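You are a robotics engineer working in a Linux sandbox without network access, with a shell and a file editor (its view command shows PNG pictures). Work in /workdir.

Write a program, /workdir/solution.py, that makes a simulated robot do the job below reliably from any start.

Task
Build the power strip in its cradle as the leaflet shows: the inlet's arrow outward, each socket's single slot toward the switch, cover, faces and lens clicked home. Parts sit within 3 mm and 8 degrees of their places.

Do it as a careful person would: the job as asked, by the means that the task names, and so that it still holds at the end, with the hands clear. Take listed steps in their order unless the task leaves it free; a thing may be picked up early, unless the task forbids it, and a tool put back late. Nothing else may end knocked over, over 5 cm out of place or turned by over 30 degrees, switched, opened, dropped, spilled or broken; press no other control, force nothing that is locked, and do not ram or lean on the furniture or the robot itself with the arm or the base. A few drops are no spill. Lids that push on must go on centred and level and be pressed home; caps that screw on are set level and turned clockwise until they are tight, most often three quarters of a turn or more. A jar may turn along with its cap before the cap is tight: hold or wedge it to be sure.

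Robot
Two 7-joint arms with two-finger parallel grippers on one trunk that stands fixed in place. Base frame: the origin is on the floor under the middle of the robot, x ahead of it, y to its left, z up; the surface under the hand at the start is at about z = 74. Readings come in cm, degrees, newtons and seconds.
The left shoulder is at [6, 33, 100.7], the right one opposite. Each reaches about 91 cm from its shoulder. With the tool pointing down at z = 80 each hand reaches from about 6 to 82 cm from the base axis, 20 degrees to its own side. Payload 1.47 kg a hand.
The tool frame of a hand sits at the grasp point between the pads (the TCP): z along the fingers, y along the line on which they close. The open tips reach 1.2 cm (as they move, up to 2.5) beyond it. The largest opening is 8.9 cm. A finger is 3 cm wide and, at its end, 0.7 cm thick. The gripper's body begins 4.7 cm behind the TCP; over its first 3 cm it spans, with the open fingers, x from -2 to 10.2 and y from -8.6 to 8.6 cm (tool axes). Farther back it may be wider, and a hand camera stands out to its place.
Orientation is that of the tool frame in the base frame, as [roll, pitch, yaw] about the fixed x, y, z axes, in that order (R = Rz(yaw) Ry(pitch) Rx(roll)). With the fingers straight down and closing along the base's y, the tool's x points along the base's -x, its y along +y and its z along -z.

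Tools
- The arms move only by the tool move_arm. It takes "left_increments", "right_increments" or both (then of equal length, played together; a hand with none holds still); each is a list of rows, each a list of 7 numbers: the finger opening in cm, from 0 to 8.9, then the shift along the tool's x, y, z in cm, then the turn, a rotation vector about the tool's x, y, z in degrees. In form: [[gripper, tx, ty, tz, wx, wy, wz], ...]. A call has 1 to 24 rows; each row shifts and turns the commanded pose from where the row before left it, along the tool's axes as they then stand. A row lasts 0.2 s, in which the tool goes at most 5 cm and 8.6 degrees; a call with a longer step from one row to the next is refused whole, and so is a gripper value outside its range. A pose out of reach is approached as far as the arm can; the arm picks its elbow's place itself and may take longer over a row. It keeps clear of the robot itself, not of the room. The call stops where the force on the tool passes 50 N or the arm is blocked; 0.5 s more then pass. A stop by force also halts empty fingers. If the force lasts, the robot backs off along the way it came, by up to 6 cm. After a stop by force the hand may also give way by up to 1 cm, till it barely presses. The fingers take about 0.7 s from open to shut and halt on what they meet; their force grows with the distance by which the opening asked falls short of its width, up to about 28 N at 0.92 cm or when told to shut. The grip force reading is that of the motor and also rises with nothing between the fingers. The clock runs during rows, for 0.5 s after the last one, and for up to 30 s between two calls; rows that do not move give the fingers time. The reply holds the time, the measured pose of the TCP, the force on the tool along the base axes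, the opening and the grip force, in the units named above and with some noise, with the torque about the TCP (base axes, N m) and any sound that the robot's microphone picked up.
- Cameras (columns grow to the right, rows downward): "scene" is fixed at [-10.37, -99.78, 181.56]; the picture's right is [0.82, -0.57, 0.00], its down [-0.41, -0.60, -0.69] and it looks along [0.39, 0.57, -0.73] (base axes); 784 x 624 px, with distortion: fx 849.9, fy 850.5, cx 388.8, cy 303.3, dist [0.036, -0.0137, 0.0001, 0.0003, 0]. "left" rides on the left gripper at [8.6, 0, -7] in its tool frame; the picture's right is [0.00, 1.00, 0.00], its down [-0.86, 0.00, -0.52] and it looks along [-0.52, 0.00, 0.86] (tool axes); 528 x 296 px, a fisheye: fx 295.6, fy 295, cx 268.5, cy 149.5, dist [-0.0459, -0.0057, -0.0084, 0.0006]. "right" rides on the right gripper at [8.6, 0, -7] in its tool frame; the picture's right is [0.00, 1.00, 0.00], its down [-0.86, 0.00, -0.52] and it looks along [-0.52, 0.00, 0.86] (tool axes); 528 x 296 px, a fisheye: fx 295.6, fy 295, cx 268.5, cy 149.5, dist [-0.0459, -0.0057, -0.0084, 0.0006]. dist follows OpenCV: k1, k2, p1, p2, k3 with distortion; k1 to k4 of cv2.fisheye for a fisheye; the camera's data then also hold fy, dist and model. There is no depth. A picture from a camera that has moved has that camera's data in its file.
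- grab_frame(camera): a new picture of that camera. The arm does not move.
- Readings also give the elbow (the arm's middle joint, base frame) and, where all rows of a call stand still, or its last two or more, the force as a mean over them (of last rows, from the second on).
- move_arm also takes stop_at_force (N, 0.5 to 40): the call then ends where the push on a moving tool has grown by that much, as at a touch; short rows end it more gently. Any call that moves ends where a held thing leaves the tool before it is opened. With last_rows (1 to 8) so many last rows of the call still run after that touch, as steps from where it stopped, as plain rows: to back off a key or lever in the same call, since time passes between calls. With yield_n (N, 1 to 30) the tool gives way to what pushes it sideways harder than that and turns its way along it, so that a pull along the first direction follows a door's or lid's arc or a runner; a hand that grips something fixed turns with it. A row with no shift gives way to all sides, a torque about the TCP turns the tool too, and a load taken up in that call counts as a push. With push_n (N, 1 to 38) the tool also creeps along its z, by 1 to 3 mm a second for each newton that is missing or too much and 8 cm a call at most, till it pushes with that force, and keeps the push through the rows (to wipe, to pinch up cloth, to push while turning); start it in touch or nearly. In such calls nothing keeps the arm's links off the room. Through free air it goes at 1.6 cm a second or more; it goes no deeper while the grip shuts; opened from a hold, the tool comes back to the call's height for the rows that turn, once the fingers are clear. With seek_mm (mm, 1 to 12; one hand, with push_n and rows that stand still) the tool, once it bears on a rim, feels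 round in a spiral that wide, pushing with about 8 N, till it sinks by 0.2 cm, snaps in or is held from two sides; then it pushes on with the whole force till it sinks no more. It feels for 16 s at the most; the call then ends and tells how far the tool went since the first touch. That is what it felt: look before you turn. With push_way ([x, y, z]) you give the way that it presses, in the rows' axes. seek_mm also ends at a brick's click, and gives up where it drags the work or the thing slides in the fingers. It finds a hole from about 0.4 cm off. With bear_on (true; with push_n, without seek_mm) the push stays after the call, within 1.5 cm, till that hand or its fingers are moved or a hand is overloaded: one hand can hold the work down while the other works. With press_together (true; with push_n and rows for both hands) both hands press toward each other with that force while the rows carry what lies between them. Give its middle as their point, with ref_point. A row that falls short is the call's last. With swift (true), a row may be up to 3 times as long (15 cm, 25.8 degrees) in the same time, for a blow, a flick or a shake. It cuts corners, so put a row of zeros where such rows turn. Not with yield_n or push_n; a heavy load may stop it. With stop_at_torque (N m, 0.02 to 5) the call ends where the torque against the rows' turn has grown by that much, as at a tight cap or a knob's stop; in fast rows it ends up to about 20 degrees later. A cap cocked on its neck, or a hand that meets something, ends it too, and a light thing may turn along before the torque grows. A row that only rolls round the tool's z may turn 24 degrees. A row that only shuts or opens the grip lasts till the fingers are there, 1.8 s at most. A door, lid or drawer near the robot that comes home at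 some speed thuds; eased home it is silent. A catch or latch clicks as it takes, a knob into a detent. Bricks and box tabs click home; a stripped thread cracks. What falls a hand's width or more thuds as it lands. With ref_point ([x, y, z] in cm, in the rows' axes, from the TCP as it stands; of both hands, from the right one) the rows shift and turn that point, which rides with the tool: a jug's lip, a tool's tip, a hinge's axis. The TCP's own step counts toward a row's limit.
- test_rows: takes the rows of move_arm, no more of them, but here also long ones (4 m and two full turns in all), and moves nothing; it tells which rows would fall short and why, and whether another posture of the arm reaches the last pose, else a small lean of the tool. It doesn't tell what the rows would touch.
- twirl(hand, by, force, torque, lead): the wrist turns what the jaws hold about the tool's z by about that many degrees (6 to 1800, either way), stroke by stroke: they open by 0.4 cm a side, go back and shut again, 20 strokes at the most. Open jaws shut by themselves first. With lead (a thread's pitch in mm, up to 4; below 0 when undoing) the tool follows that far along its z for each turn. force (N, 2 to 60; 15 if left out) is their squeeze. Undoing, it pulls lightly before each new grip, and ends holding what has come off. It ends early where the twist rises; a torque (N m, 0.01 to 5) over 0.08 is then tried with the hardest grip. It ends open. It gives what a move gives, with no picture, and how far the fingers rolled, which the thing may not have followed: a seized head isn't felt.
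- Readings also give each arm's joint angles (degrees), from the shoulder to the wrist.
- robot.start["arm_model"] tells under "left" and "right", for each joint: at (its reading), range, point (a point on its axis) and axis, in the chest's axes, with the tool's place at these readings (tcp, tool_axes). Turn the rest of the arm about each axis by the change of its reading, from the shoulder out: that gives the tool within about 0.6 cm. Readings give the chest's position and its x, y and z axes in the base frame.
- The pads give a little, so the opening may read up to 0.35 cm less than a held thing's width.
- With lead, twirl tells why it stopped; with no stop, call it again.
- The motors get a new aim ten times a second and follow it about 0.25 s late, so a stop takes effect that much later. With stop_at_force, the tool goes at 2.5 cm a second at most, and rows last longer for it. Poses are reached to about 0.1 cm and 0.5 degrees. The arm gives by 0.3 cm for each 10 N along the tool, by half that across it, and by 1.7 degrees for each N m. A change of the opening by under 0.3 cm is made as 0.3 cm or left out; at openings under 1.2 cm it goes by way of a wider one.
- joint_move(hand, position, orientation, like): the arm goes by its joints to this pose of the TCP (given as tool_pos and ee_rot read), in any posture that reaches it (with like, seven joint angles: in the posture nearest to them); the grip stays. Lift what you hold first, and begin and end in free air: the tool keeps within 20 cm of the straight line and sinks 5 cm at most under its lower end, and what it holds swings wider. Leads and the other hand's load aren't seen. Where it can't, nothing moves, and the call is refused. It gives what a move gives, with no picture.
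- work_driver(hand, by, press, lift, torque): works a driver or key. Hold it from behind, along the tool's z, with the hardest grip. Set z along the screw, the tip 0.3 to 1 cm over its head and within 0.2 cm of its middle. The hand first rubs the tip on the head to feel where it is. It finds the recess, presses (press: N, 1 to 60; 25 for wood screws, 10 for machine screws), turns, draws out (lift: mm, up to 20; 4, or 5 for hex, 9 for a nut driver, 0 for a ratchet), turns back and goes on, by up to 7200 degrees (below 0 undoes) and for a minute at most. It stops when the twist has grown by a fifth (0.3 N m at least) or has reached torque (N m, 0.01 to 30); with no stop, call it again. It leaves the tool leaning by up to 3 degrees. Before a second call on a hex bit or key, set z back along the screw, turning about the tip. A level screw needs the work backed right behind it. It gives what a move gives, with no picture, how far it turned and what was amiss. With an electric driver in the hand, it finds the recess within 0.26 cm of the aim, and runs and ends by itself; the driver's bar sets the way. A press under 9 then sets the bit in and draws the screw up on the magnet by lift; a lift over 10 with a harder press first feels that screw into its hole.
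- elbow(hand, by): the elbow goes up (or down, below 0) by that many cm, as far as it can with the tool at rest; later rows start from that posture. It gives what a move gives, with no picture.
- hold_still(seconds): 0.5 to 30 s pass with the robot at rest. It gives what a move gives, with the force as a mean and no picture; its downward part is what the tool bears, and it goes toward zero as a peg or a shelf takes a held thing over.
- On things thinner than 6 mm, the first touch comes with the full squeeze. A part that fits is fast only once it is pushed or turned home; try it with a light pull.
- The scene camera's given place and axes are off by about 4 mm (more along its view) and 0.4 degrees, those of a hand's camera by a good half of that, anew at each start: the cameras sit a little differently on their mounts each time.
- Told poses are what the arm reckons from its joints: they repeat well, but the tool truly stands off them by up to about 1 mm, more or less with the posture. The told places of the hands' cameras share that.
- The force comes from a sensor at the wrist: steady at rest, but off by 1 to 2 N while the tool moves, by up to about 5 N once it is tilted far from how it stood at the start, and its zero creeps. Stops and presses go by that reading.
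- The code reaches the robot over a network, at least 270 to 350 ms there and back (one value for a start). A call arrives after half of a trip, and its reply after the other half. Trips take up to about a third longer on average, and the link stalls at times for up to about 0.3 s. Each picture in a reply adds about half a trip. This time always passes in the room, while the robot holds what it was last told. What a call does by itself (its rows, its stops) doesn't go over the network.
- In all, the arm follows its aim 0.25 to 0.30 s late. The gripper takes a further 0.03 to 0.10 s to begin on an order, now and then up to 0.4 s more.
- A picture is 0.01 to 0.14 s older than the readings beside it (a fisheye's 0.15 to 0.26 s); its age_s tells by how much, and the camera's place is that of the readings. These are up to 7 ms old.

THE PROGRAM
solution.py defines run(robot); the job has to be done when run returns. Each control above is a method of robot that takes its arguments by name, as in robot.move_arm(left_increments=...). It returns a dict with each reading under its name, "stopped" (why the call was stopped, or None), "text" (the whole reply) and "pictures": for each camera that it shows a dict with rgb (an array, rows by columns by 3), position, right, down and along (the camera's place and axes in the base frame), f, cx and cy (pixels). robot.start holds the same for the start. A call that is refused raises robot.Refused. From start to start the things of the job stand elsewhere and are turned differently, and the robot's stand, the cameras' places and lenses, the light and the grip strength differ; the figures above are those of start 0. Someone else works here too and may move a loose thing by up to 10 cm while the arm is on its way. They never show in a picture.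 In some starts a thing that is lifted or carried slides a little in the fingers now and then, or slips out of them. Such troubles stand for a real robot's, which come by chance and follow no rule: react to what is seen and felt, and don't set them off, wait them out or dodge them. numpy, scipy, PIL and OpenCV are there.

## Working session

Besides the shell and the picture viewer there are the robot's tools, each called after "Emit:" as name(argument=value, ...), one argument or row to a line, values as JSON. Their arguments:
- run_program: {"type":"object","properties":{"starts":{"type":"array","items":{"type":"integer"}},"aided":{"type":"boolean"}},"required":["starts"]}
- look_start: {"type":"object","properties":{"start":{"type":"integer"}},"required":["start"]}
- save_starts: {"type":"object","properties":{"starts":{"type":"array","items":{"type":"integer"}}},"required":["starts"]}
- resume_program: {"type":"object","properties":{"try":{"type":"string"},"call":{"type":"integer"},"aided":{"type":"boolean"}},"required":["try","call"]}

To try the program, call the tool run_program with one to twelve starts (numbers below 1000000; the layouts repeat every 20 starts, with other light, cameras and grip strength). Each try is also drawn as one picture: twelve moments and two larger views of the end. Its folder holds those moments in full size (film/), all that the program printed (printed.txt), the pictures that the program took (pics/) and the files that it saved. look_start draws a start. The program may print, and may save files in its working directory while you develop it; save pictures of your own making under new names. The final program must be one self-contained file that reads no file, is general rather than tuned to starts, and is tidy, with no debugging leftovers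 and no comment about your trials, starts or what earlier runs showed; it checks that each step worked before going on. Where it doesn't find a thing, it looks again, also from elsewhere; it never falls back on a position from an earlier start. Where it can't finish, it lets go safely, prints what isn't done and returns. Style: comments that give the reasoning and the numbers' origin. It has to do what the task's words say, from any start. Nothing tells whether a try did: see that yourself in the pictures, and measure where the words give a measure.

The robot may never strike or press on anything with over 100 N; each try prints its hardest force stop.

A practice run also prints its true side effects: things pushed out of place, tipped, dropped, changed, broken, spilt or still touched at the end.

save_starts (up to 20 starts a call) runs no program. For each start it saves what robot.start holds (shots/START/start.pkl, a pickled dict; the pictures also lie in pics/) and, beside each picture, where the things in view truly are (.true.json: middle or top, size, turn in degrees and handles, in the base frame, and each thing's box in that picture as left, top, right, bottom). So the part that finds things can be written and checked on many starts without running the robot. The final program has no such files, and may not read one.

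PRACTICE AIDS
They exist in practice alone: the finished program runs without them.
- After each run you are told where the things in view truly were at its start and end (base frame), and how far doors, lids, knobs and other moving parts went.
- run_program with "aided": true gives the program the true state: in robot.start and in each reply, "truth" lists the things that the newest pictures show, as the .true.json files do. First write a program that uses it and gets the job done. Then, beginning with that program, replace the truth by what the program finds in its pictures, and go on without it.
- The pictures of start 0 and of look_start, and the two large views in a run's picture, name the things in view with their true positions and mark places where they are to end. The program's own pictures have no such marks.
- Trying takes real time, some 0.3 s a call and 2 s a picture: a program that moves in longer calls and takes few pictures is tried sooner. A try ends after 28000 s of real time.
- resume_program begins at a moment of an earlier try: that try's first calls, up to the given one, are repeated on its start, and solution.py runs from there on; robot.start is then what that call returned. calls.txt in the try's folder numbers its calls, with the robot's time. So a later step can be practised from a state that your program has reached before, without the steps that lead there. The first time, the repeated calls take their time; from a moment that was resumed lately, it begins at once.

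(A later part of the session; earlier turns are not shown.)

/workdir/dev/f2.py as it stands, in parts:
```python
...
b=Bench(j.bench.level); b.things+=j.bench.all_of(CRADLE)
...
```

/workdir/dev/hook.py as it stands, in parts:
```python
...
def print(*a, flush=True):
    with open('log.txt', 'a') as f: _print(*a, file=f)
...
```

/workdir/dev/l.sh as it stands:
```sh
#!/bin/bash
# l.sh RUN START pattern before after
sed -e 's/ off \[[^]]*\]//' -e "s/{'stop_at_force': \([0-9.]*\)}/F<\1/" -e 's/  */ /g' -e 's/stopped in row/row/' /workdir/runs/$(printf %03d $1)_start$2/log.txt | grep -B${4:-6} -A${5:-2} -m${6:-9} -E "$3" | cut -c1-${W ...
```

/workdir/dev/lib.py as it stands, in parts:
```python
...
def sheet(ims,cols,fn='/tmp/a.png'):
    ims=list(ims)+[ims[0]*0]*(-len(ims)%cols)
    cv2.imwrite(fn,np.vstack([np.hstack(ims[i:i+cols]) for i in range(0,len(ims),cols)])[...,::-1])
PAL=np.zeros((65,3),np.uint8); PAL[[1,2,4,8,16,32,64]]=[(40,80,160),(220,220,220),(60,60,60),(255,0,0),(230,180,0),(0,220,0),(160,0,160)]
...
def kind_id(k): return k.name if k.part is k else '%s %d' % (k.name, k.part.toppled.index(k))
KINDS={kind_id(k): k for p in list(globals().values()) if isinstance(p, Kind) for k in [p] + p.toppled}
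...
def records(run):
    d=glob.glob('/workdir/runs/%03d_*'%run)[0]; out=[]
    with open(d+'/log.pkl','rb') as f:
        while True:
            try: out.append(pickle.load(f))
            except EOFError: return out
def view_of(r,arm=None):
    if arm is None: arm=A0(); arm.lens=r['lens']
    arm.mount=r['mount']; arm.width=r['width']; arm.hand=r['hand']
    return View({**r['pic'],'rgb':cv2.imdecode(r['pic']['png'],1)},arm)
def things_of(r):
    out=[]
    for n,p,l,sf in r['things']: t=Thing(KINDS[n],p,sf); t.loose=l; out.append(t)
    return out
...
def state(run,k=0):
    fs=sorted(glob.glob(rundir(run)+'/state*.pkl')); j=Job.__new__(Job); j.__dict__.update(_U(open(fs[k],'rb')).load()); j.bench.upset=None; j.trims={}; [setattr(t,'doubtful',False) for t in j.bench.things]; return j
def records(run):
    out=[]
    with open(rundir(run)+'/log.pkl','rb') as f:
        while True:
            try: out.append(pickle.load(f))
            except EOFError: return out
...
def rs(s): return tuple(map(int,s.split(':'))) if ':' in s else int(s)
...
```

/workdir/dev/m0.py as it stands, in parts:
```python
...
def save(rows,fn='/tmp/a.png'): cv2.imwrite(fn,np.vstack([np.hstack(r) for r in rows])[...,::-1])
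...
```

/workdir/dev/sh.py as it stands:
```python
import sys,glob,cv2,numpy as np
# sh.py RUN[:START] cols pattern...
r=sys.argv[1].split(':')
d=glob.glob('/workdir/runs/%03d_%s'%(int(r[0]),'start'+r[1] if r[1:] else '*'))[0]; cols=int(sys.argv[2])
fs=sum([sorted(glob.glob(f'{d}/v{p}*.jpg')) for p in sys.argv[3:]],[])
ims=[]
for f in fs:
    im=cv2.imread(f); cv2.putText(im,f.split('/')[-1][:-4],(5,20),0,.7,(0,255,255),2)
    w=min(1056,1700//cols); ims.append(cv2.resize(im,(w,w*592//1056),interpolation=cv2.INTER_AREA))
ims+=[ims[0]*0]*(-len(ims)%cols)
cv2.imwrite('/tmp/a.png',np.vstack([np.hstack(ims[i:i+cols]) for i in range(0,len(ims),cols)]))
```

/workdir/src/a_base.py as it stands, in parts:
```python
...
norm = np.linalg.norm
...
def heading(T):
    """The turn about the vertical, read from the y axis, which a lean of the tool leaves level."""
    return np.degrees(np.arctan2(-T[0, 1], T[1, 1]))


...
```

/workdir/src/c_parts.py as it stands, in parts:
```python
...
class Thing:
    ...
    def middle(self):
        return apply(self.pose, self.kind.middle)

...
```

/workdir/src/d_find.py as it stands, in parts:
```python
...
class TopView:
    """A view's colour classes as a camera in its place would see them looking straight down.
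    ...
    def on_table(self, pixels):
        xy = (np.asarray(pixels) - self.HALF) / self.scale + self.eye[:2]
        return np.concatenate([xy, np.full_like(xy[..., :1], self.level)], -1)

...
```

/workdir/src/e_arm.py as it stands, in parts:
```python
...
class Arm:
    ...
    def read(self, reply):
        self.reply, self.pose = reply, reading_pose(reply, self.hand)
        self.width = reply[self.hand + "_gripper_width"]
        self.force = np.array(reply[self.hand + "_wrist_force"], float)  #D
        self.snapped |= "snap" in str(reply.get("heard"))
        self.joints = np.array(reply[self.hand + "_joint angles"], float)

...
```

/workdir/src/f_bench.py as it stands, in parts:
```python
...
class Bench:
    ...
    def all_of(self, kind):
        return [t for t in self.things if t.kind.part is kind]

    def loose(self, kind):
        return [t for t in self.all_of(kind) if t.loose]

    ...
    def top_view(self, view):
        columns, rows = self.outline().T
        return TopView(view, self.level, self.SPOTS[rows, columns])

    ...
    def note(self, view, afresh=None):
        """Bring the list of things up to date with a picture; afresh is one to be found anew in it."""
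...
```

```bash
cd /workdir && W=200 dev/l.sh 20 18 'DEV Traceback' 3 14 3 | cut -c1-170 | tail -60; W=200 dev/l.sh 20 17 '^\[71\] TROUBLE' 8 62 1
```

```text
[401] close contact block [69.79 40.67 75.05] 124.8 0.67
 .402 l 14 F<6.0 [69.89 40.67 76.79] F [0.2 0.3 0.4] w 4.82 J [-12. 81. 22.] 
[403] bottom [-0.03 0.12 -0. ] 1.15 0.01
DEV Traceback (most recent call last):
 File "solution.py", line 1954, in _fit2
 things = sorted(job.bench.loose(part), key=lambda t: -norm(t.middle[:2] - MIDDLE)); _lay(job, things[0], n % 4 * 90 * (part is not LENS)); _stock(job, part)
 ~~~~^^^^^^^^^^^^^^^^^^^^^^^^^^^^^^^^^^^^^^^^^^^^^^^^^
 File "solution.py", line 1925, in _lay
 job.pick(p); job.set_down(p.arm, p.goal)
 ~~~~~~~~^^^
 File "solution.py", line 1573, in pick
 raise Trouble(f"the {thing.kind.name} is not between the fingers")
<run_path>.Trouble: the contact block is not between the fingers

[403] STATE step 7 time 970.6
 .404 l 3 [69.85 40.56 83.43] F [0.8 0.1 0.3] w 4.43 J [-13. 80. 23.] 
 .405 l 12 [69.05 41.71 83.74] F [ 1.3 -0.2 -0.9] w 4.43 J [-19. 93. 82.] 
[406] gone contact block [69.79 40.67 75.05] (np.float64(-13.493742489757254), np.float64(-1.0), np.float64(1.0), np.float64(1.0), np.float64(1.0))
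DEV Traceback (most recent call last):
 File "solution.py", line 1954, in _fit2
 things = sorted(job.bench.loose(part), key=lambda t: -norm(t.middle[:2] - MIDDLE)); _lay(job, things[0], n % 4 * 90 * (part is not LENS)); _stock(job, part)
 ~~~~^^^^^^^^^^^^^^^^^^^^^^^^^^^^^^^^^^^^^^^^^^^^^^^^^
 File "solution.py", line 1924, in _lay
 thing = job.look_closely(p); p = job.pick_plan(thing, Ending(*p[:6]))
 ~~~~~~~~~~~~~^^^^^^^^^^^^^^^^^^^^^^^
 File "solution.py", line 1434, in pick_plan
 room = self.hand_room(ending.arm, thing.pose @ ending.grasp, opening, thing)
 ^^^^^^^^^^
AttributeError: 'NoneType' object has no attribute 'pose'

[406] STATE step 8 time 977.3
 .407 l 24 [63.39 42.05 83.84] F [ 0.3 0.3 -0.2] w 4.75 J [ -6. 60. -18.] 
 .408 l 24 [73.51 42.6 83.84] F [0.3 1.1 1.4] w 4.75 J [ 11. 95. -126.] 
--
 .907 l 22 [ 37.57 -22.57 83.77] F [ 0.5 -0.3 0.4] w 3.28 J [ 50. 90. -99.] 
[908] elbow [ 58.8 34.9 5.1 92.9 -18.1 45.3 -117.7] [ 0.04 0.06 -0.03] None
[909] close lens [ 39.12 -22.82 74.75] 92.72 0.83
DEV Traceback (most recent call last):
 File "solution.py", line 1954, in _fit2
 things = sorted(job.bench.loose(part), key=lambda t: -norm(t.middle[:2] - MIDDLE)); _lay(job, things[0], n % 4 * 90 * (part is not LENS)); _stock(job, part)
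 ~~~~^^^^^^^^^^^^^^^^^^^^^^^^^^^^^^^^^^^^^^^^^^^^^^^^^
 File "solution.py", line 1924, in _lay
 thing = job.look_closely(p); p = job.pick_plan(thing, Ending(*p[:6]))
 ~~~~~~~~~~~~~^^^^^^^^^^^^^^^^^^^^^^^
 File "solution.py", line 1434, in pick_plan
 room = self.hand_room(ending.arm, thing.pose @ ending.grasp, opening, thing)
 ^^^^^^^^^^
AttributeError: 'NoneType' object has no attribute 'pose'

 .910 l 24 [34.6 25.3 98.42] F [-0.1 -0.2 0.3] w 3.28 J [-13. 143. -35.] 
 .911 l 15 [ 33.02 50.06 106.06] F [0.4 0. 0.1] w 3.28 J [-22. 130. 13.] 
The strip is built.
 .65 r 1 [ 46.26 -26.92 82.87] F [ 0.1 -0.3 -0.2] w 7.36 J [ 11. 141. 61.] 
 .66 r 6 [ 33.33 -15.14 87.83] F [ 0.1 0.1 -0.2] w 7.36 J [ 25. 153. 104.] 
[67] close shell [ 33.51 -15.15 74.96] 99.81 0.74
 .68 r 24 F<6.0 [ 33.59 -15.15 76.46] F [ 0.1 0.2 -0.1] w 7.36 J [ 29. 158. 113.] 
[69] bottom [-0.05 -0.04 -0. ] 0.01 0.72
 .70 r 1 [ 33.57 -15.16 76.47] F [-0.7 -0.2 1.5] w 5.59 J [ 29. 158. 112.] 
[70] held 5.59 [0.01 0.11 0.02 0.1 0.3 0.08]
 .71 r 3 [ 33.56 -15.18 83.48] F [ 0. 0. -0.5] w 4.35 J [ 28. 156. 105.] row 3 (right hand): the held thing left the tool; the commanded pose is now the measured one 
[71] TROUBLE the shell slipped out of the fingers
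Trying again: the shell slipped out of the fingers
 .73 r 12 [ 30.37 -13.42 101.57] F [ 0. -0.4 -0.1] w 8.87 J [ 31. 148. 79.] 
[74] PLAN shell insert right [ 33.38 -15.25 74.96] yaw 99.98 lean -0.0 5.6 7.4 [ 46.81 -13.41 74.78]
 .75 r 10 [ 33.38 -15.22 87.84] F [-0.2 -0.3 0. ] w 7.4 J [ 26. 153. 103.] 
[76] close shell [ 33.38 -15.26 74.96] 99.77 0.73
 .77 r 24 F<6.0 [ 33.38 -15.18 76.44] F [ 0.2 -0.3 0. ] w 7.4 J [ 31. 158. 113.] 
[78] bottom [-0.01 -0.04 -0. ] 0.02 0.7
 .79 r 1 [ 33.36 -15.19 76.45] F [-0.9 0.1 0.6] w 5.59 J [ 31. 159. 114.] 
[79] held 5.59 [ 0.11 0.02 -0. -0.2 -0.1 -0.29]
 .80 r 3 [ 33.29 -15.22 83.36] F [-0.1 0. -1.1] w 5.59 J [ 29. 156. 104.] 
 .81 r 24 [ 45.37 -13.73 83.31] F [-0.2 0. -1.4] w 5.59 J [ 19. 134. -42.] 
 .82 r 3 [ 46.88 -13.5 83.28] F [-0.1 0.1 -1.2] w 5.59 J [ 20. 131. -61.] 
 .83 r 9 F<6.0 [ 46.8 -13.55 79.22] F [-0.1 -0.1 -1. ] w 5.59 J [ 19. 132. -59.] 
[84] load [-0.02 0.04 0.01 -0. 0.05 -0.18 0.01] 0.66 [-0.03 0.04 0.02 -0.01 0.09 -0.18 0. ] 0.66 across -0.01
[84] strip [ 0. -0. -0.06] 0.94
 .85 r 10 F<6.0 [ 46.78 -13.47 77.23] F [ 1. -0.3 -0.4] w 5.59 J [ 18. 132. -57.] row 10 (right hand): F 
[85] touch shell [0.01 0.02 0.02] [0.15 0.19 0.07] [ 1. -0.3 -0.4]
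 .86 r 1 [ 46.77 -13.48 77.22] F [-0.3 0. -0.1] w 6.32 J [ 18. 132. -57.] 
 .87 r 2 [ 46.74 -13.42 81.22] F [-0.1 0. -0.3] w 6.32 J [ 20. 132. -60.] 
 .88 r 1 [ 46.75 -13.42 81.22] F [-0.2 -0.2 -0.3] w 8.87 J [ 20. 132. -60.] 
[89] strip [ 0.02 -0.03 -0.02] 0.91
[89] after [-0.04 -0.05 0.03 0.07 -0.04 0. ] 0.08 0.74
[89] STATE step 1 time 186.8
 .90 r 1 [ 46.73 -13.45 83.56] F [-0.1 0. -0.1] w 2.16 J [ 21. 131. -61.] 
 .91 r 24 [ 52.78 -46.38 87.14] F [ 0. 0.2 -0.1] w 2.16 J [ -7. 121. 62.] 
 .92 r 10 [ 55.21 -60.03 88.62] F [-0.2 0.2 -0.3] w 2.16 J [-18. 102. 110.] 
[93] close rail [ 56.84 -58.66 75.28] 35.37 0.83
 .94 r 23 F<6.0 [ 55.04 -59.91 77.91] F [ 0. 0.1 -0.2] w 2.16 J [-16. 106. 107.] 
[95] bottom [-0.04 -0. 0. ] 0.02 0.77
 .96 r 1 [ 55.02 -59.91 77.93] F [ 0.1 0. -0.2] w 0.41 J [-16. 106. 107.] 
[96] held 0.41 [ 0.03 -0.01 0.06 0.1 -0. 0. ]
 .97 r 3 [ 55. -59.86 84.52] F [-0.2 0.1 -1.1] w 0.41 J [-19. 105. 109.] 
 .98 r 5 [ 67.44 -62.18 84.54] F [-0.2 -0.2 -0.5] w 0.41 J [-9. 63. 76.] 
 .99 r 2 [ 67.42 -62.11 81.92] F [-0.3 0. -0.9] w 0.41 J [-8. 24. 78.] 
DEV Traceback (most recent call last):
 File "solution.py", line 1952, in _fit2
 if part is RAIL: _drop_rail(job, n)
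 ~~~~~~~~~~^^^^^^^^
 File "solution.py", line 1942, in _drop_rail
 job.travel(arm, goal @ p.grasp); arm.go(between(arm.aim, shift(z=3) @ goal @ p.grasp @ turn(x=15 * (n % 2 * 2 - 1)))); arm.load = None; arm.grip(5); arm.go(between(arm.aim, shift(z=7) @ goal @ p.gras
 ~~~~~~^^^^^^^^^^^^^^^^^^^^^^^^^^^^^^^^^^^^^^^^^^^^^^^^^^^^^^^^^^^^^^^^^^^^^^^^^^^^^^
 File "solution.py", line 917, in go
 raise Trouble(f"the {self.hand} hand was stopped: {stopped}")
<run_path>.Trouble: the right hand was stopped: the arm fell short

 .100 r 2 [ 67.24 -62.02 84.54] F [ 0.1 -0.1 -0.6] w 0.41 J [-8. 18. 79.] 
 .101 r 6 [ 67.39 -62.07 84.68] F [ 0.1 0. -0.2] w 0.41 J [-2. -3. 90.] 
 .102 r 2 [ 67.15 -61.96 84.47] F [-0.1 -0.2 -0.6] w 0.41 J [-3. 26. 79.] 
[102] TROUBLE the right hand was stopped: the arm fell short
Trying again: the right hand was stopped: the arm fell short
 .104 r 6 [ 66.41 -61.55 84.49] F [ 0.1 -0.2 -1.1] w 0.41 J [ -7. 48. 119.] 
 .105 r 18 F<6.0 [ 66.37 -61.46 77.5 ] F [-0.2 -0.4 0.1] w 0.41 J [ -7. 53. 118.] row 18 (right hand): F 
[105] set down rail -0.04 [-0.2 -0.4 0.1]
 .107 r 1 [ 66.39 -61.45 77.5 ] F [ 0. -0.2 -0.2] w 1.09 J [ -7. 53. 118.] 
 .108 r 2 [ 66.4 -61.48 81.51] F [ 0. -0.2 -0.5] w 1.09 J [ -7. 51. 118.] 
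 .109 r 1 [ 66.38 -61.46 83.07] F [ 0.1 0. -0.5] w 8.87 J [ -7. 50. 118.] 
 .110 r 21 [ 64.26 -59.93 101.6 ] F [ 0.1 -0.3 -0.2] w 8.87 J [ 18. 103. -39.] 
 .112 r 14 [ 67.84 -63.13 87.96] F [ 0. -0.2 -0.1] w 8.87 J [-6. 58. 78.] 
 .114 r 12 [ 71.03 -61.34 88.05] F [-0.2 0.1 -0.3] w 8.87 J [11. 56. -7.] 
[115] IDENTIFY 2 ['toppled rail 0 31: 293', 'toppled rail 0 -149: 244', 'rail 31: 111']
[115] PLAN toppled rail hand over right [ 68.46 -60.71 74.23] yaw 31.18 lean -0.0 1.7 3.5 [36. 10.64 90.03]
 .116 r 21 [ 62.03 -64.53 88.53] F [-0.1 -0.1 -0.3] w 3.55 J [-13. 76. 114.] 
```

```bash
cd /workdir && W=150 dev/l.sh 20 17 '^\[115\] PLAN' 0 42 1; echo ======; W=150 dev/l.sh 20 19 'fingers shut to 0.5' 26 30 1
```

```text
[115] PLAN toppled rail hand over right [ 68.46 -60.71 74.23] yaw 31.18 lean -0.0 1.7 3.5 [36. 10.64 90.03]
 .116 r 21 [ 62.03 -64.53 88.53] F [-0.1 -0.1 -0.3] w 3.55 J [-13. 76. 114.] 
[117] close toppled rail [ 68.47 -60.7 74.23] 31.14 0.84
 .118 r 24 F<6.0 [ 62.05 -64.55 77.12] F [ 0.1 0.1 -0.1] w 3.55 J [-12. 81. 113.] 
 .119 r 1 F<6.0 [ 62.06 -64.57 76.56] F [ 0.1 0. -0.1] w 3.55 J [-12. 81. 113.] 
[120] bottom [-0.02 0.03 -0. ] -0.03 0.82
 .121 r 1 [ 62.06 -64.57 76.59] F [ 0.5 0. -0.1] w 1.72 J [-12. 81. 113.] 
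[121] held 1.72 [ 0.01 0.04 -0.08 -0.1 -0.1 0.39]
 .122 r 3 [ 62.05 -64.55 83.7 ] F [ 0. -0.2 -0.5] w 1.68 J [-12. 79. 114.] 
 .123 r 24 [ 46.02 -11.14 88.46] F [ 0. 0.2 -0.7] w 1.68 J [ 16. 127. 66.] 
 .124 r 5 [43.2 7.83 90.09] F [ 0. 0.1 -0.8] w 1.68 J [ 25. 103. 54.] 
 .125 r 11 [43.59 7.92 90.06] F [ 0.7 0.3 -0.9] w 1.68 J [ 58. 129. -75.] 
 .126 l 11 [38.13 10.32 99.69] F [-0.1 0. -0.3] w 2.19 J [ 4. 128. 35.] 
 .127 l 15 F<6.0 [38.26 10.15 92.62] F [ 0.1 -0.1 -0.4] w 2.19 J [ 4. 136. 35.] 
[128] bottom [-0.07 0.43 0. ] 357.61 0.69
 .129 l 11 [ 33.19 49.99 106.07] F [ 0. 0. -0.6] w 2.19 J [-27. 130. 16.] 
 .130 r 11 [43.56 8.02 89.98] F [-0.1 0. -0.6] w 1.72 J [ 27. 102. 55.] 
[130] TROUBLE the rail is not between the fingers
Trying again: the rail is not between the fingers
 .132 r 18 [31.94 31.53 83.62] F [ 0.2 -0.1 -0.7] w 1.72 J [ 35. 52. -10.] 
[133] elbow [ 65. 56. 6.2 54.2 -5.3 70.3 -20.1] [-0.12 0. -0.01] None
 .134 r 18 F<6.0 [31.85 31.46 76.63] F [-0.5 -0.7 1.4] w 1.72 J [ 6. 56. -20.] row 17 (right hand): F 
[134] set down toppled rail 0.02 [-0.5 -0.7 1.4]
 .136 r 1 [31.86 31.46 76.64] F [-0.2 0.1 -0.1] w 2.4 J [ 6. 58. -20.] 
 .137 r 2 [31.81 31.43 80.56] F [ 0. -0.4 -0.5] w 2.4 J [ 7. 56. -20.] 
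 .138 r 2 [31.92 31.47 83.69] F [ 0.1 0.2 -0.1] w 2.4 J [ 7. 54. -20.] 
 .139 r 24 [ 33.33 -43.84 104.27] F [ 0. -0.2 -0.3] w 2.4 J [-22. 136. 14.] 
 .140 r 2 [ 33.35 -50. 105.98] F [ 0.1 -0.1 -0.4] w 2.4 J [-27. 129. 16.] 
 .141 l 14 [ 29.93 27.36 101.55] F [ 0.4 -0.7 -0.5] w 8.87 J [-33. 162. -37.] 
 .143 l 14 [30.73 13.22 82.93] F [ 0. -0.1 -0.3] w 8.87 J [-36. 157. -61.] 
[144] elbow [ 78.3 -17.4 -36. 156.7 -31.4 42.6 -61.2] [0. 0. 0.01] None
 .146 l 12 [33.69 13.35 82.97] F [ 0. -0.3 -0.4] w 8.87 J [-33. 145. 1.] 
 .148 l 12 [33.37 16.31 82.95] F [ 0. 0. -0.5] w 8.87 J [-34. 156. 76.] 
 .150 l 12 [ 33.1 49.95 106.04] F [-0.3 -0.4 -0.2] w 8.87 J [-43. 128. 34.] 
[151] elbow [-11.2 -33.1 -15.6 130.5 -8.4 81.4 8.8] [-0.06 -0.07 -0.04] None
 .152 r 24 [31.42 -8.31 91.36] F [ 0. 0. -0.3] w 8.87 J [ -8. 141. -42.] 
 .153 r 7 [30.16 16. 82.85] F [ 0.2 -0.1 -0.1] w 8.87 J [ 1. 106. -66.] 
[154] IDENTIFY 4 ['shutter 1: 89', 'shutter 91: 37']
 .155 r 24 [ 32.62 -37.8 101.69] F [-0.1 -0.1 -0.4] w 8.87 J [-20. 142. 1.] 
 .156 r 7 [ 33.24 -50.01 106.01] F [ 0.2 0.1 -0.2] w 8.87 J [-27. 130. 17.] 
 .157 l 22 [30.38 31.54 82.91] F [ 0. -0.2 -0.3] w 8.87 J [-26. 175. -98.] 
 .159 l 12 [33.35 31.5 82.88] F [-0.2 -0.1 -0.3] w 8.87 J [-13. 160. -25.] 
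 .161 l 12 [33.24 34.54 82.96] F [-0.4 -0.4 -0.5] w 8.87 J [-14. 160. 38.] 
======
 .120 l 12 [40.13 -2.93 83. ] F [-0.5 0.6 -0.2] w 8.88 J [ 17. 113. -33.] 
 .122 l 12 [42.21 -0.82 82.93] F [0. 0. 0.2] w 8.88 J [ 6. 113. 36.] 
 .124 l 12 [40.37 1.18 82.95] F [ 0.9 -0.3 0.4] w 8.88 J [ -2. 134. 117.] 
 .126 l 24 [39.08 0.11 82.9 ] F [-0.5 0.7 -0.2] w 8.88 J [ 15. 119. -20.] 
 .127 l 16 [38.17 -0.58 82.94] F [0.4 0.2 0.1] w 8.88 J [ 27. 134. -117.] 
[128] IDENTIFY 4 ['shutter 135: 398', 'shutter -135: 147']
 .129 l 24 [31.37 2.49 93.67] F [ 0.9 -0.7 0.1] w 8.88 J [ 29. 147. -3.] 
 .130 l 18 [ 26.24 4.64 101.68] F [-1.4 1.7 -1.5] w 8.88 J [ 68. 122. 98.] 
[131] elbow [ 17.1 -16.7 47.8 122. -13.6 86.5 124.8] [0.05 0.03 0.01] None
 .133 l 24 [29.4 5.08 91.05] F [ 0.6 -0.3 0.2] w 8.88 J [-10. 144. -42.] 
 .134 l 9 [30.61 5.22 86.98] F [ 0.1 0.2 -0.2] w 8.88 J [-11. 147. -86.] 
 .136 l 15 [38.68 2.6 87.08] F [-0.3 0.4 -0.2] w 8.88 J [-18. 120. -18.] 
 .138 l 15 [41.32 10.63 86.96] F [ 0.1 -0.3 0.1] w 8.88 J [-26. 131. 49.] 
 .140 l 12 [33.29 13.33 87.01] F [ 0.7 -0.4 0.4] w 8.88 J [ -9. 160. 150.] 
[141] IDENTIFY 4 ['toppled rail 0 73: 644', 'toppled rail 0 -106: 589', 'rail 90: 127']
[141] PLAN toppled rail hand over right [36.02 7.93 74.22] yaw 73.32 lean -0.0 1.7 3.5 [40. 2.64 90.02]
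 .142 l 15 [ 32.96 50.01 105.97] F [ 0.3 -0.4 -0.1] w 8.88 J [-45. 128. 39.] 
[143] elbow [ -9.8 -33. -16.8 130.2 -9.1 81.8 9.7] [ 0.05 -0.05 0. ] None
 .144 r 18 [33.73 0.73 88.4 ] F [-0.5 0. -0.3] w 3.53 J [ 52. 132. 157.] 
[145] elbow [ -1. 0. 51.6 131.5 0. 48.4 157. ] [-0.01 0. 0. ] None
[146] close toppled rail [36.11 7.94 74.22] 73.21 0.84
 .147 r 24 F<6.0 [33.94 0.82 77.21] F [-0.6 -0.3 0.1] w 3.53 J [ 38. 135. 172.] 
 .148 r 1 F<6.0 [33.95 0.8 76.76] F [-0.9 -0.2 -0.1] w 3.53 J [ 35. 135. 172.] 
[149] bottom [-0.06 0.03 -0. ] -0.08 0.73
 .150 r 1 [33.93 0.8 76.88] F [-1.4 -0.9 3.2] w 0.48 J [ 35. 135. 172.] row 1 (right hand): the force on the tool passed its limit at 50 N (the readin
 .151 r 1 [33.92 0.81 76.78] F [-0.8 -0.1 -0.1] w 3.49 J [ 35. 135. 172.] {'stops so far': '1, the hardest at 50 N'}
[151] TROUBLE the fingers shut to 0.5 cm on the toppled rail
Trying again: the fingers shut to 0.5 cm on the toppled rail
 .153 r 3 [33.89 0.81 82.2 ] F [-0.7 -0.2 -0.1] w 8.88 J [ 40. 134. 164.] {'stops so far': '1, the hardest at 50 N'}
 .154 r 16 [ 32.47 7.69 101.58] F [-1.4 -0.4 0.3] w 8.88 J [ 46. 124. 79.] {'stops so far': '1, the hardest at 50 N'}
[155] elbow [ 19.3 -10.7 46.1 123.7 -25.8 53.4 79.4] [-0.03 0.12 -0.02] None
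 .157 r 24 [31.74 1.91 90.01] F [-0.8 -0.4 0.1] w 8.88 J [ 6. 132. -86.] {'stops so far': '1, the hardest at 50 N'}
 .158 r 15 [31.26 -1.68 82.69] F [-1.2 -0.7 0.3] w 8.88 J [ 6. 151. -157.] {'stops so far': '1, the hardest at 50 N'}
 .160 r 24 [33.16 -2.25 82.8 ] F [ 0.1 0.2 -0.6] w 8.88 J [ 6. 130. -2.] {'stops so far': '1, the hardest at 50 N'}
 .161 r 16 [34.26 -2.54 82.83] F [-0.8 -0.8 0.1] w 8.88 J [ 2. 140. 86.] {'stops so far': '1, the hardest at 50 N'}
 .163 r 12 [35.08 0.4 82.83] F [ 0. 0.1 -0.4] w 8.88 J [ 4. 124. 12.] {'stops so far': '1, the hardest at 50 N'}
 .165 r 12 [31.97 1.13 82.77] F [-0.6 -0.1 -0.3] w 8.88 J [ 14. 133. -56.] {'stops so far': '1, the hardest at 50 N'}
[166] IDENTIFY 4 ['shutter 163: 101', 'shutter -108: 27']
 .167 r 24 [ 32.66 -41.51 102.11] F [-1. 0.1 -0.3] w 8.88 J [-11. 141. -4.] {'stops so far': '1, the hardest at 50 N'}
 .168 r 5 [ 32.82 -50.13 105.93] F [-0.8 -0.1 -0.1] w 8.88 J [-16. 130. 8.] {'stops so far': '1, the hardest at 50 N'}
 .169 l 24 [36.17 20.93 86.23] F [ 0.1 0.9 -0.6] w 8.88 J [-14. 156. -92.] {'stops so far': '1, the hardest at 50 N'}
 .170 l 4 [36.74 16.08 82.95] F [-0.1 0.8 -0.5] w 8.88 J [ -15. 157. -109.] {'stops so far': '1, the hardest at 50 N'}
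 .172 l 12 [39.27 14.89 82.97] F [-0.4 1.1 -0.8] w 8.88 J [ -9. 139. -31.] {'stops so far': '1, the hardest at 50 N'}
 .174 l 12 [40.67 17.49 82.87] F [ 0.7 0. -0.3] w 8.88 J [-13. 140. 36.] {'stops so far': '1, the hardest at 50 N'}
 .176 l 12 [37.92 18.73 82.93] F [ 0.9 -0.2 0. ] w 8.88 J [-11. 158. 124.] {'stops so far': '1, the hardest at 50 N'}
[177] IDENTIFY 4 ['shutter 163: 93', 'shutter -109: 57']
 .178 l 14 [ 26.22 4.54 101.61] F [-1.1 1.9 -1.2] w 8.88 J [ 23. 121. 132.] {'stops so far': '1, the hardest at 50 N'}
 .180 l 24 [29.27 5.09 91. ] F [0.4 0.4 0. ] w 8.88 J [-32. 144. -35.] {'stops so far': '1, the hardest at 50 N'}
 .181 l 9 [30.37 5.3 87.03] F [ 0.1 0.5 -0.5] w 8.88 J [-37. 147. -80.] {'stops so far': '1, the hardest at 50 N'}
[182] elbow [ 89.8 -14.6 -36.6 146.9 -25.9 46.4 -80.3] [ 0. 0.05 -0.01] None
 .184 l 15 [38.47 2.65 87.16] F [-0.2 1.2 -0.4] w 8.88 J [-42. 121. -23.] {'stops so far': '1, the hardest at 50 N'}
[185] elbow [ 84.9 11.9 -42.1 121.1 5.3 59.5 -23.1] [-0.04 0.01 -0.01] None
 .187 l 15 [41.08 10.65 86.96] F [ 0.4 0. -0.2] w 8.88 J [-51. 132. 48.] {'stops so far': '1, the hardest at 50 N'}
[188] elbow [ 79.4 2.2 -50.9 131.7 12.6 53. 47.4] [-0.01 -0.02 0. ] None
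 .190 l 15 [33.11 13.43 86.99] F [ 0.6 0.5 -0.1] w 8.88 J [-25. 160. 158.] {'stops so far': '1, the hardest at 50 N'}
[191] IDENTIFY 4 ['toppled rail 0 90: 249', 'toppled rail 0 -90: 195', 'rail 90: 189']
[191] PLAN toppled rail hand over right [29.51 17.85 74.22] yaw 89.99 lean -0.0 1.7 3.5 [40. 2.64 90.02]
```

```bash
cd /workdir && W=150 dev/l.sh 20 19 'TROUBLE|PLAN|IDENT|DEV|close|bottom|held' 0 0 60 | grep -v '^--'; ls runs/020_start19 | tr '\n' ' ' | cut -c1-1500; python3 dev/sh.py 20:19 3 146_close 149_bottom 151_trouble 156_note 179_note 190_ident
```

```text
[64] PLAN shell insert right [ 37.05 -20.36 74.95] yaw 100.27 lean -0.0 5.6 7.4 [ 51.78 -13.43 74.77]
[67] close shell [ 37.2 -20.35 74.95] 100.41 0.78
[69] bottom [-0.02 0.07 -0. ] 0.07 0.64
[70] held 5.61 [-0.01 0.04 -0.04 -0.1 0.3 0.02]
[83] close rail [ 55.76 -53.29 75.27] 173.71 0.77
[85] bottom [-0.05 -0.05 0. ] 0.04 0.78
[86] held 0.4 [-0.05 0.16 0.03 0. 0.1 0.45]
[107] IDENTIFY 4 ['shutter -15: 101', 'shutter 74: 69']
[118] IDENTIFY 4 ['shutter 164: 92', 'shutter -106: 78']
[128] IDENTIFY 4 ['shutter 135: 398', 'shutter -135: 147']
[141] IDENTIFY 4 ['toppled rail 0 73: 644', 'toppled rail 0 -106: 589', 'rail 90: 127']
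[141] PLAN toppled rail hand over right [36.02 7.93 74.22] yaw 73.32 lean -0.0 1.7 3.5 [40. 2.64 90.02]
[146] close toppled rail [36.11 7.94 74.22] 73.21 0.84
[149] bottom [-0.06 0.03 -0. ] -0.08 0.73
[151] TROUBLE the fingers shut to 0.5 cm on the toppled rail
[166] IDENTIFY 4 ['shutter 163: 101', 'shutter -108: 27']
[177] IDENTIFY 4 ['shutter 163: 93', 'shutter -109: 57']
[191] IDENTIFY 4 ['toppled rail 0 90: 249', 'toppled rail 0 -90: 195', 'rail 90: 189']
[191] PLAN toppled rail hand over right [29.51 17.85 74.22] yaw 89.99 lean -0.0 1.7 3.5 [40. 2.64 90.02]
[196] close toppled rail [29.72 17.45 74.22] 89.97 0.41
[199] bottom [-0.04 0. 0. ] -0.01 0.37
[199] TROUBLE the toppled rail is not between the fingers
[211] IDENTIFY 4 ['shutter 163: 89', 'shutter -107: 65']
[211] PLAN toppled rail hand over right [29.72 17.45 74.22] yaw 89.97 lean -0.0 1.7 3.5 [40. 2.64 90.02]
[216] close toppled rail [29.74 17.4 74.22] 90.01 0.41
[219] bottom [-0.06 0.04 0. ] -0.01 0.35
[219] TROUBLE the toppled rail is not between the fingers
[232] IDENTIFY 4 ['shutter 161: 46', 'shutter -113: 14']
[232] PLAN toppled rail hand over right [29.74 17.4 74.22] yaw 90.01 lean -0.0 1.7 3.5 [40. 2.64 90.02]
[236] close toppled rail [29.75 17.42 74.22] 89.97 0.4
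[239] bottom [-0.03 2.52 -0. ] -0.16 0.36
[239] TROUBLE the toppled rail is not between the fingers
[254] IDENTIFY 4 ['shutter 163: 91', 'shutter -107: 62']
[254] PLAN toppled rail hand over right [29.75 17.42 74.22] yaw 89.97 lean -0.0 1.7 3.5 [40. 2.64 90.02]
[259] close toppled rail [29.72 17.42 74.22] 89.98 0.4
[262] bottom [-0.06 0. 0. ] -0.02 0.36
[262] TROUBLE the toppled rail is not between the fingers
[274] IDENTIFY 4 ['shutter 162: 39', 'shutter -108: 10']
[274] PLAN toppled rail hand over right [29.72 17.42 74.22] yaw 89.98 lean -0.0 1.7 3.5 [40. 2.64 90.02]
[279] close toppled rail [29.74 17.38 74.22] 89.99 0.41
[282] bottom [-0.05 2.24 -0. ] -0.02 0.36
[282] TROUBLE the toppled rail is not between the fingers
calls.txt film film.png log.pkl log.txt pics printed.txt solution.py state0064.pkl state0080.pkl v023_note.jpg v041_cal.jpg v064_cal.jpg v064_note.jpg v067_close.jpg v067_note.jpg v069_bottom.jpg v075_load.jpg v075_strip.jpg v080_after.jpg v080_strip.jpg v083_close.jpg v083_note.jpg v085_bottom.jpg v093_note.jpg v107_identify.jpg v118_identify.jpg v128_identify.jpg v132_note.jpg v141_identify.jpg v146_close.jpg v146_note.jpg v149_bottom.jpg v152_trouble.jpg v156_note.jpg v166_identify.jpg v177_identify.jpg v179_note.jpg v191_identify.jpg v196_close.jpg v196_note.jpg v199_bottom.jpg v200_trouble.jpg v211_identify.jpg v216_close.jpg v216_note.jpg v219_bottom.jpg v220_trouble.jpg v232_identify.jpg v236_close.jpg v236_note.jpg v239_bottom.jpg v240_trouble.jpg v254_identify.jpg v259_close.jpg v259_note.jpg v262_bottom.jpg v263_trouble.jpg v274_identify.jpg v279_close.jpg v279_note.jpg v282_bottom.jpg v283_trouble.jpg 
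```

View /tmp/a.png

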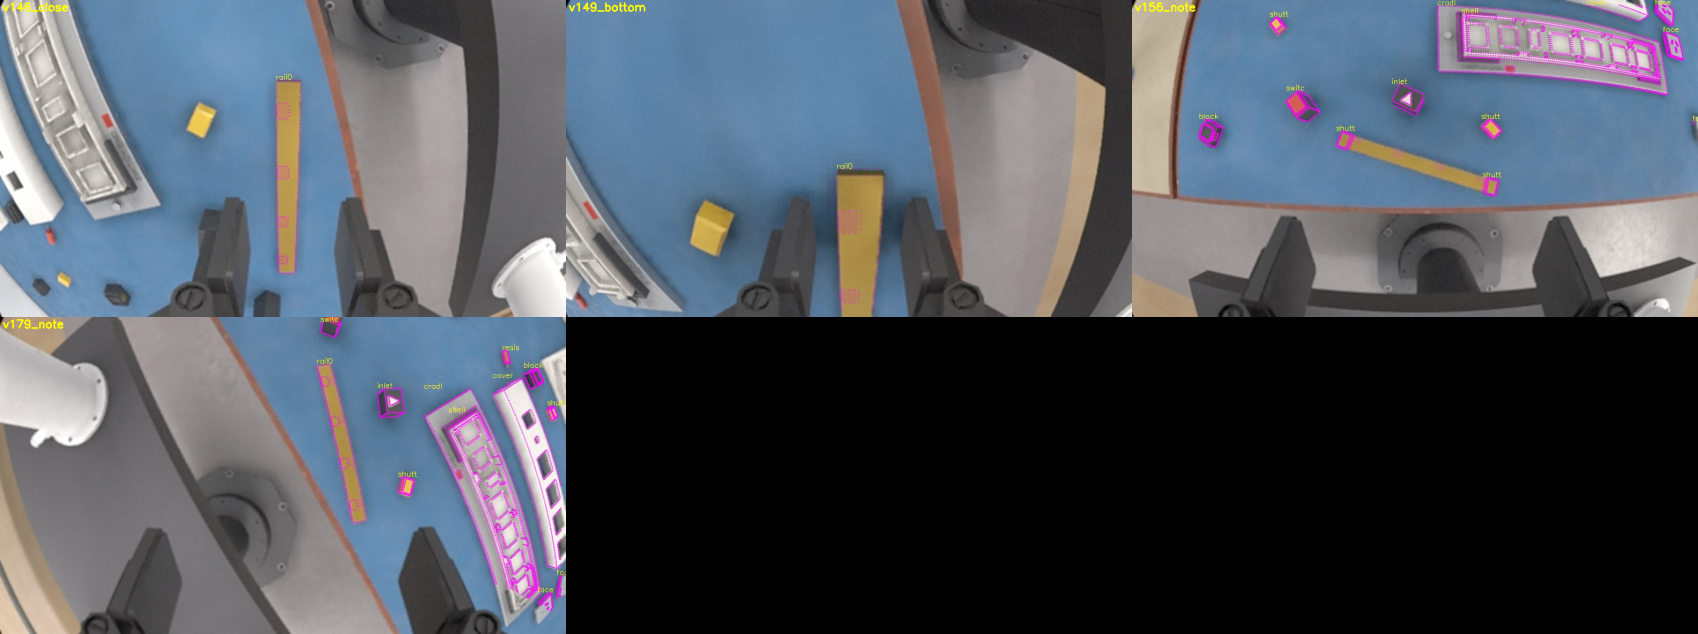

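```bash
cd /workdir && python3 dev/sh.py 20:17 2 128_bottom 120_bottom; cp /tmp/a.png /tmp/b.png; python3 dev/sh.py 20:19 2 196_close 093_note; python3 -c "
from PIL import Image
a=Image.open('/tmp/b.png'); b=Image.open('/tmp/a.png'); c=Image.new('RGB',(max(a.width,b.width),a.height+b.height)); c.paste(a,(0,0)); c.paste(b,(0,a.height)); c.save('/tmp/a.png'); print(c.size)"; cat dev/lib.py; cat dev/f2.py
```

```text
(1700, 952)
import pickle,json,sys,glob,time
for f in sorted(glob.glob('/workdir/src/*.py')): exec(compile(open(f).read(),f,'exec'))
np.set_printoptions(precision=2,suppress=True,linewidth=200)
NAMES={'lower shell':SHELL,'strip cover':COVER,'contact rail':RAIL,'mains inlet':INLET,'rocker switch':SWITCH,'sleeved resistor':RESISTOR,'contact block':BLOCK,'safety shutter':SHUTTER,'socket face':FACE}
class FakeArm:
    def __init__(s,st,h):
        s.lens=np.zeros(6); s.width=8.9; p=st['pictures'][h]
        T=shift(*st[h+'_tool_pos']); T[:3,:3]=Rotation.from_euler('xyz',st[h+'_ee_rot'],degrees=True).as_matrix()
        C=shift(*p['position']); C[:3,:3]=Rotation.from_matrix(np.array([p['right'],p['down'],p['along']]).T).as_matrix()
        s.mount=inv(T)@C
def draw(v,things,scale=2,gam=.8,label=True):
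    im=cv2.resize((255*(v.rgb/255.)**gam).astype(np.uint8),None,fx=scale,fy=scale,interpolation=cv2.INTER_CUBIC)
    for t in things:
        idx,_,uv,n=seen_edges(v,t.kind.shape,inv(v.pose)@t.pose)
        for u in uv: cv2.circle(im,tuple(int(round(a*16)) for a in (u+.5)*scale-.5),8,(255,0,255),-1,cv2.LINE_AA,4)
        if label and len(uv): cv2.putText(im,t.kind.name.split()[-1][:5],tuple(int(a) for a in uv.min(0)*scale),0,.45,(255,255,0),1)
    return im
def sheet(ims,cols,fn='/tmp/a.png'):
    ims=list(ims)+[ims[0]*0]*(-len(ims)%cols)
    cv2.imwrite(fn,np.vstack([np.hstack(ims[i:i+cols]) for i in range(0,len(ims),cols)])[...,::-1])
PAL=np.zeros((65,3),np.uint8); PAL[[1,2,4,8,16,32,64]]=[(40,80,160),(220,220,220),(60,60,60),(255,0,0),(230,180,0),(0,220,0),(160,0,160)]
def dbg(*a): print(*[round(float(x), 2) if isinstance(x, (float, np.floating)) else x for x in a])
def dbg_view(*a): pass
def dbg_terms(*a): pass
def dbg_things(*a): pass
def dbg_state(*a): pass
def kind_id(k): return k.name if k.part is k else '%s %d' % (k.name, k.part.toppled.index(k))
KINDS={kind_id(k): k for p in list(globals().values()) if isinstance(p, Kind) for k in [p] + p.toppled}
class A0: pass
def records(run):
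    d=glob.glob('/workdir/runs/%03d_*'%run)[0]; out=[]
    with open(d+'/log.pkl','rb') as f:
        while True:
            try: out.append(pickle.load(f))
            except EOFError: return out
def view_of(r,arm=None):
    if arm is None: arm=A0(); arm.lens=r['lens']
    arm.mount=r['mount']; arm.width=r['width']; arm.hand=r['hand']
    return View({**r['pic'],'rgb':cv2.imdecode(r['pic']['png'],1)},arm)
def things_of(r):
    out=[]
    for n,p,l,sf in r['things']: t=Thing(KINDS[n],p,sf); t.loose=l; out.append(t)
    return out
class _U(pickle.Unpickler):
    def persistent_load(s,i):
        if i in ('robot','refused'): return None
        if i[:4]=='cls:': return globals()[i[4:]]
        return KINDS[i[5:]]
def rundir(run): return glob.glob('/workdir/runs/%03d_*'%run if isinstance(run,int) else '/workdir/runs/%03d_start%d'%run)[0]
def state(run,k=0):
    fs=sorted(glob.glob(rundir(run)+'/state*.pkl')); j=Job.__new__(Job); j.__dict__.update(_U(open(fs[k],'rb')).load()); j.bench.upset=None; j.trims={}; [setattr(t,'doubtful',False) for t in j.bench.things]; return j
def records(run):
    out=[]
    with open(rundir(run)+'/log.pkl','rb') as f:
        while True:
            try: out.append(pickle.load(f))
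            except EOFError: return out
def dbg_find(*a): pass
def rs(s): return tuple(map(int,s.split(':'))) if ':' in s else int(s)
def dbg_tries(*a): pass
# f2.py RUN:START x y : matches near a place in the survey views
__name__='x'
exec(open('/workdir/dev/s1.py').read())
run=rs(sys.argv[1]); P=np.array(list(map(float,sys.argv[2:4])))
first,second=survey_views(run); j=state(run)
_bm=TopView.best_match
def bm(s,kind,pixel,*a):
    m=_bm(s,kind,pixel,*a)
    if norm(m.thing.middle[:2]-P)<3: print('   ',kind.name,m.thing.middle,np.round(m[:-1],2))
    return m
TopView.best_match=bm
def dbg_find(view,thing,best,edges):
    if norm(thing.middle[:2]-P)<3: print('  FIND',thing.kind.name,thing.middle,len(edges),edges.mean().round(2))
b=Bench(j.bench.level); b.things+=j.bench.all_of(CRADLE)
if sys.argv[4:]: b=Bench(74.); second=first
for r in second: b.note_table(view_of(r))
for r in second: print(r['call'],view_of(r).pose[:3,3]); b.note(view_of(r))
```

View /tmp/a.png

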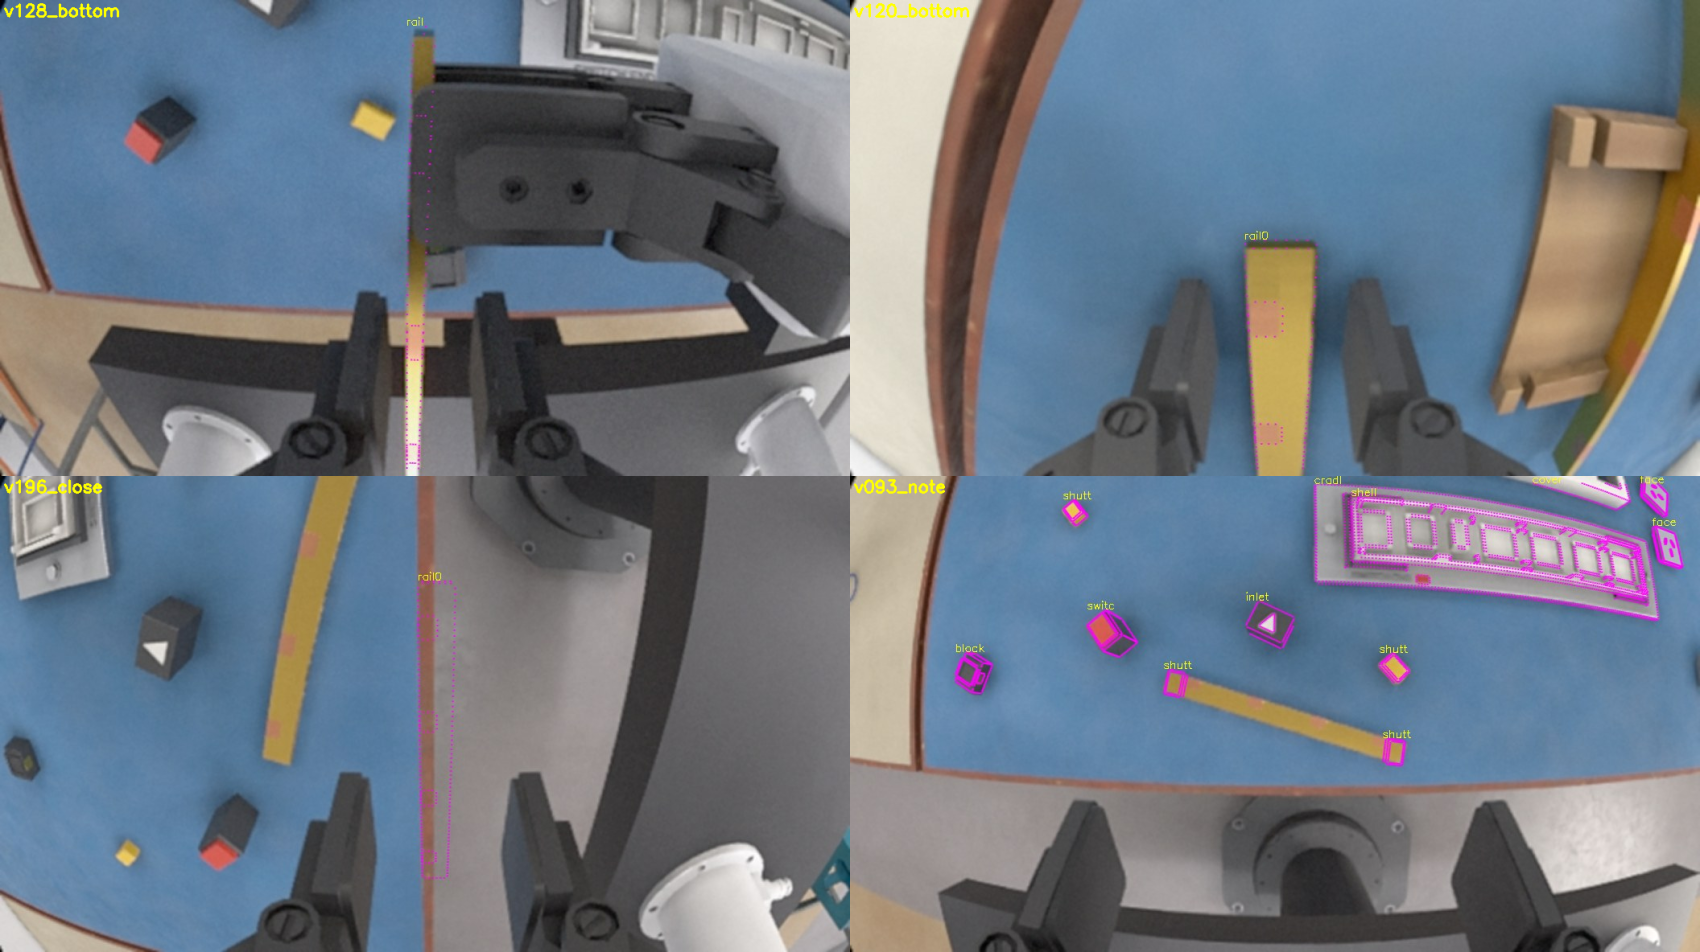

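```bash
cd /workdir && cat > dev/f3.py <<'E'
# f3.py RUN:START call partname : replay one note with a part upset
exec(open('/workdir/dev/lib.py').read())
run=rs(sys.argv[1]); call=int(sys.argv[2]); part=KINDS[sys.argv[3]]
R=records(run); r=[r for r in R if r['call']==call and r['tag']=='note'][0]
prev=[q for q in R if q['call']<call and q['tag'] in('note','strip')][-1]
j=state(run,-1); b=j.bench; b.things=things_of(prev); b.upset=part
if sys.argv[4:]: b.things.remove(min(b.loose(part),key=lambda t:norm(t.middle[:2]-np.array(list(map(float,sys.argv[4:6]))))))
_bm=TopView.best_match
def bm(s,kind,pixel,*a):
    m=_bm(s,kind,pixel,*a)
    if kind.part is part: print('   ',kind_id(kind),s.on_table(pixel)[:2],m.thing.middle,round(heading(m.thing.pose)),np.round(m[:-1],2))
    return m
TopView.best_match=bm
def dbg_find(view,thing,best,edges): print('  FIND',thing.kind.name,thing.middle,len(edges),edges.mean().round(2))
v=view_of(r); top=b.top_view(v); b.note(v)
sheet([cv2.resize(PAL[top.labels],(660,660),interpolation=0)],1)
print([(t.kind.name,t.middle) for t in b.all_of(part)])
E
OMP_NUM_THREADS=1 python3 dev/f3.py 20:19 93 rail 55.7 -53
```

```text
    rail [34.75  3.26] [28.21  8.42 74.87] 90 [20.4  1.   0.   1.   0. ]
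    toppled rail 0 [34.75  3.26] [28.07  8.42 74.22] 90 [41.72  0.99  0.    1.    0.  ]
    rail [37.61 12.85] [28.15  8.37 74.87] 96 [15.56  0.95  0.    1.    0.  ]
    toppled rail 0 [37.61 12.85] [28.52  8.37 74.22] 90 [37.76  1.    0.    1.    0.  ]
  FIND shutter [33.46 -0.8  74.65] 127 0.43
  FIND shutter [34.54  2.83 74.65] 127 0.28
  FIND shutter [35.02  4.36 74.65] 116 0.28
  FIND shutter [35.75  6.71 74.65] 116 0.26
  FIND shutter [37.68 13.36 74.65] 127 0.28
  FIND shutter [38.77 16.77 74.65] 116 0.39
  FIND shutter [40.2  -0.76 74.65] 127 0.61
[('rail', array([ 55.3 , -57.15,  75.27]))]
```

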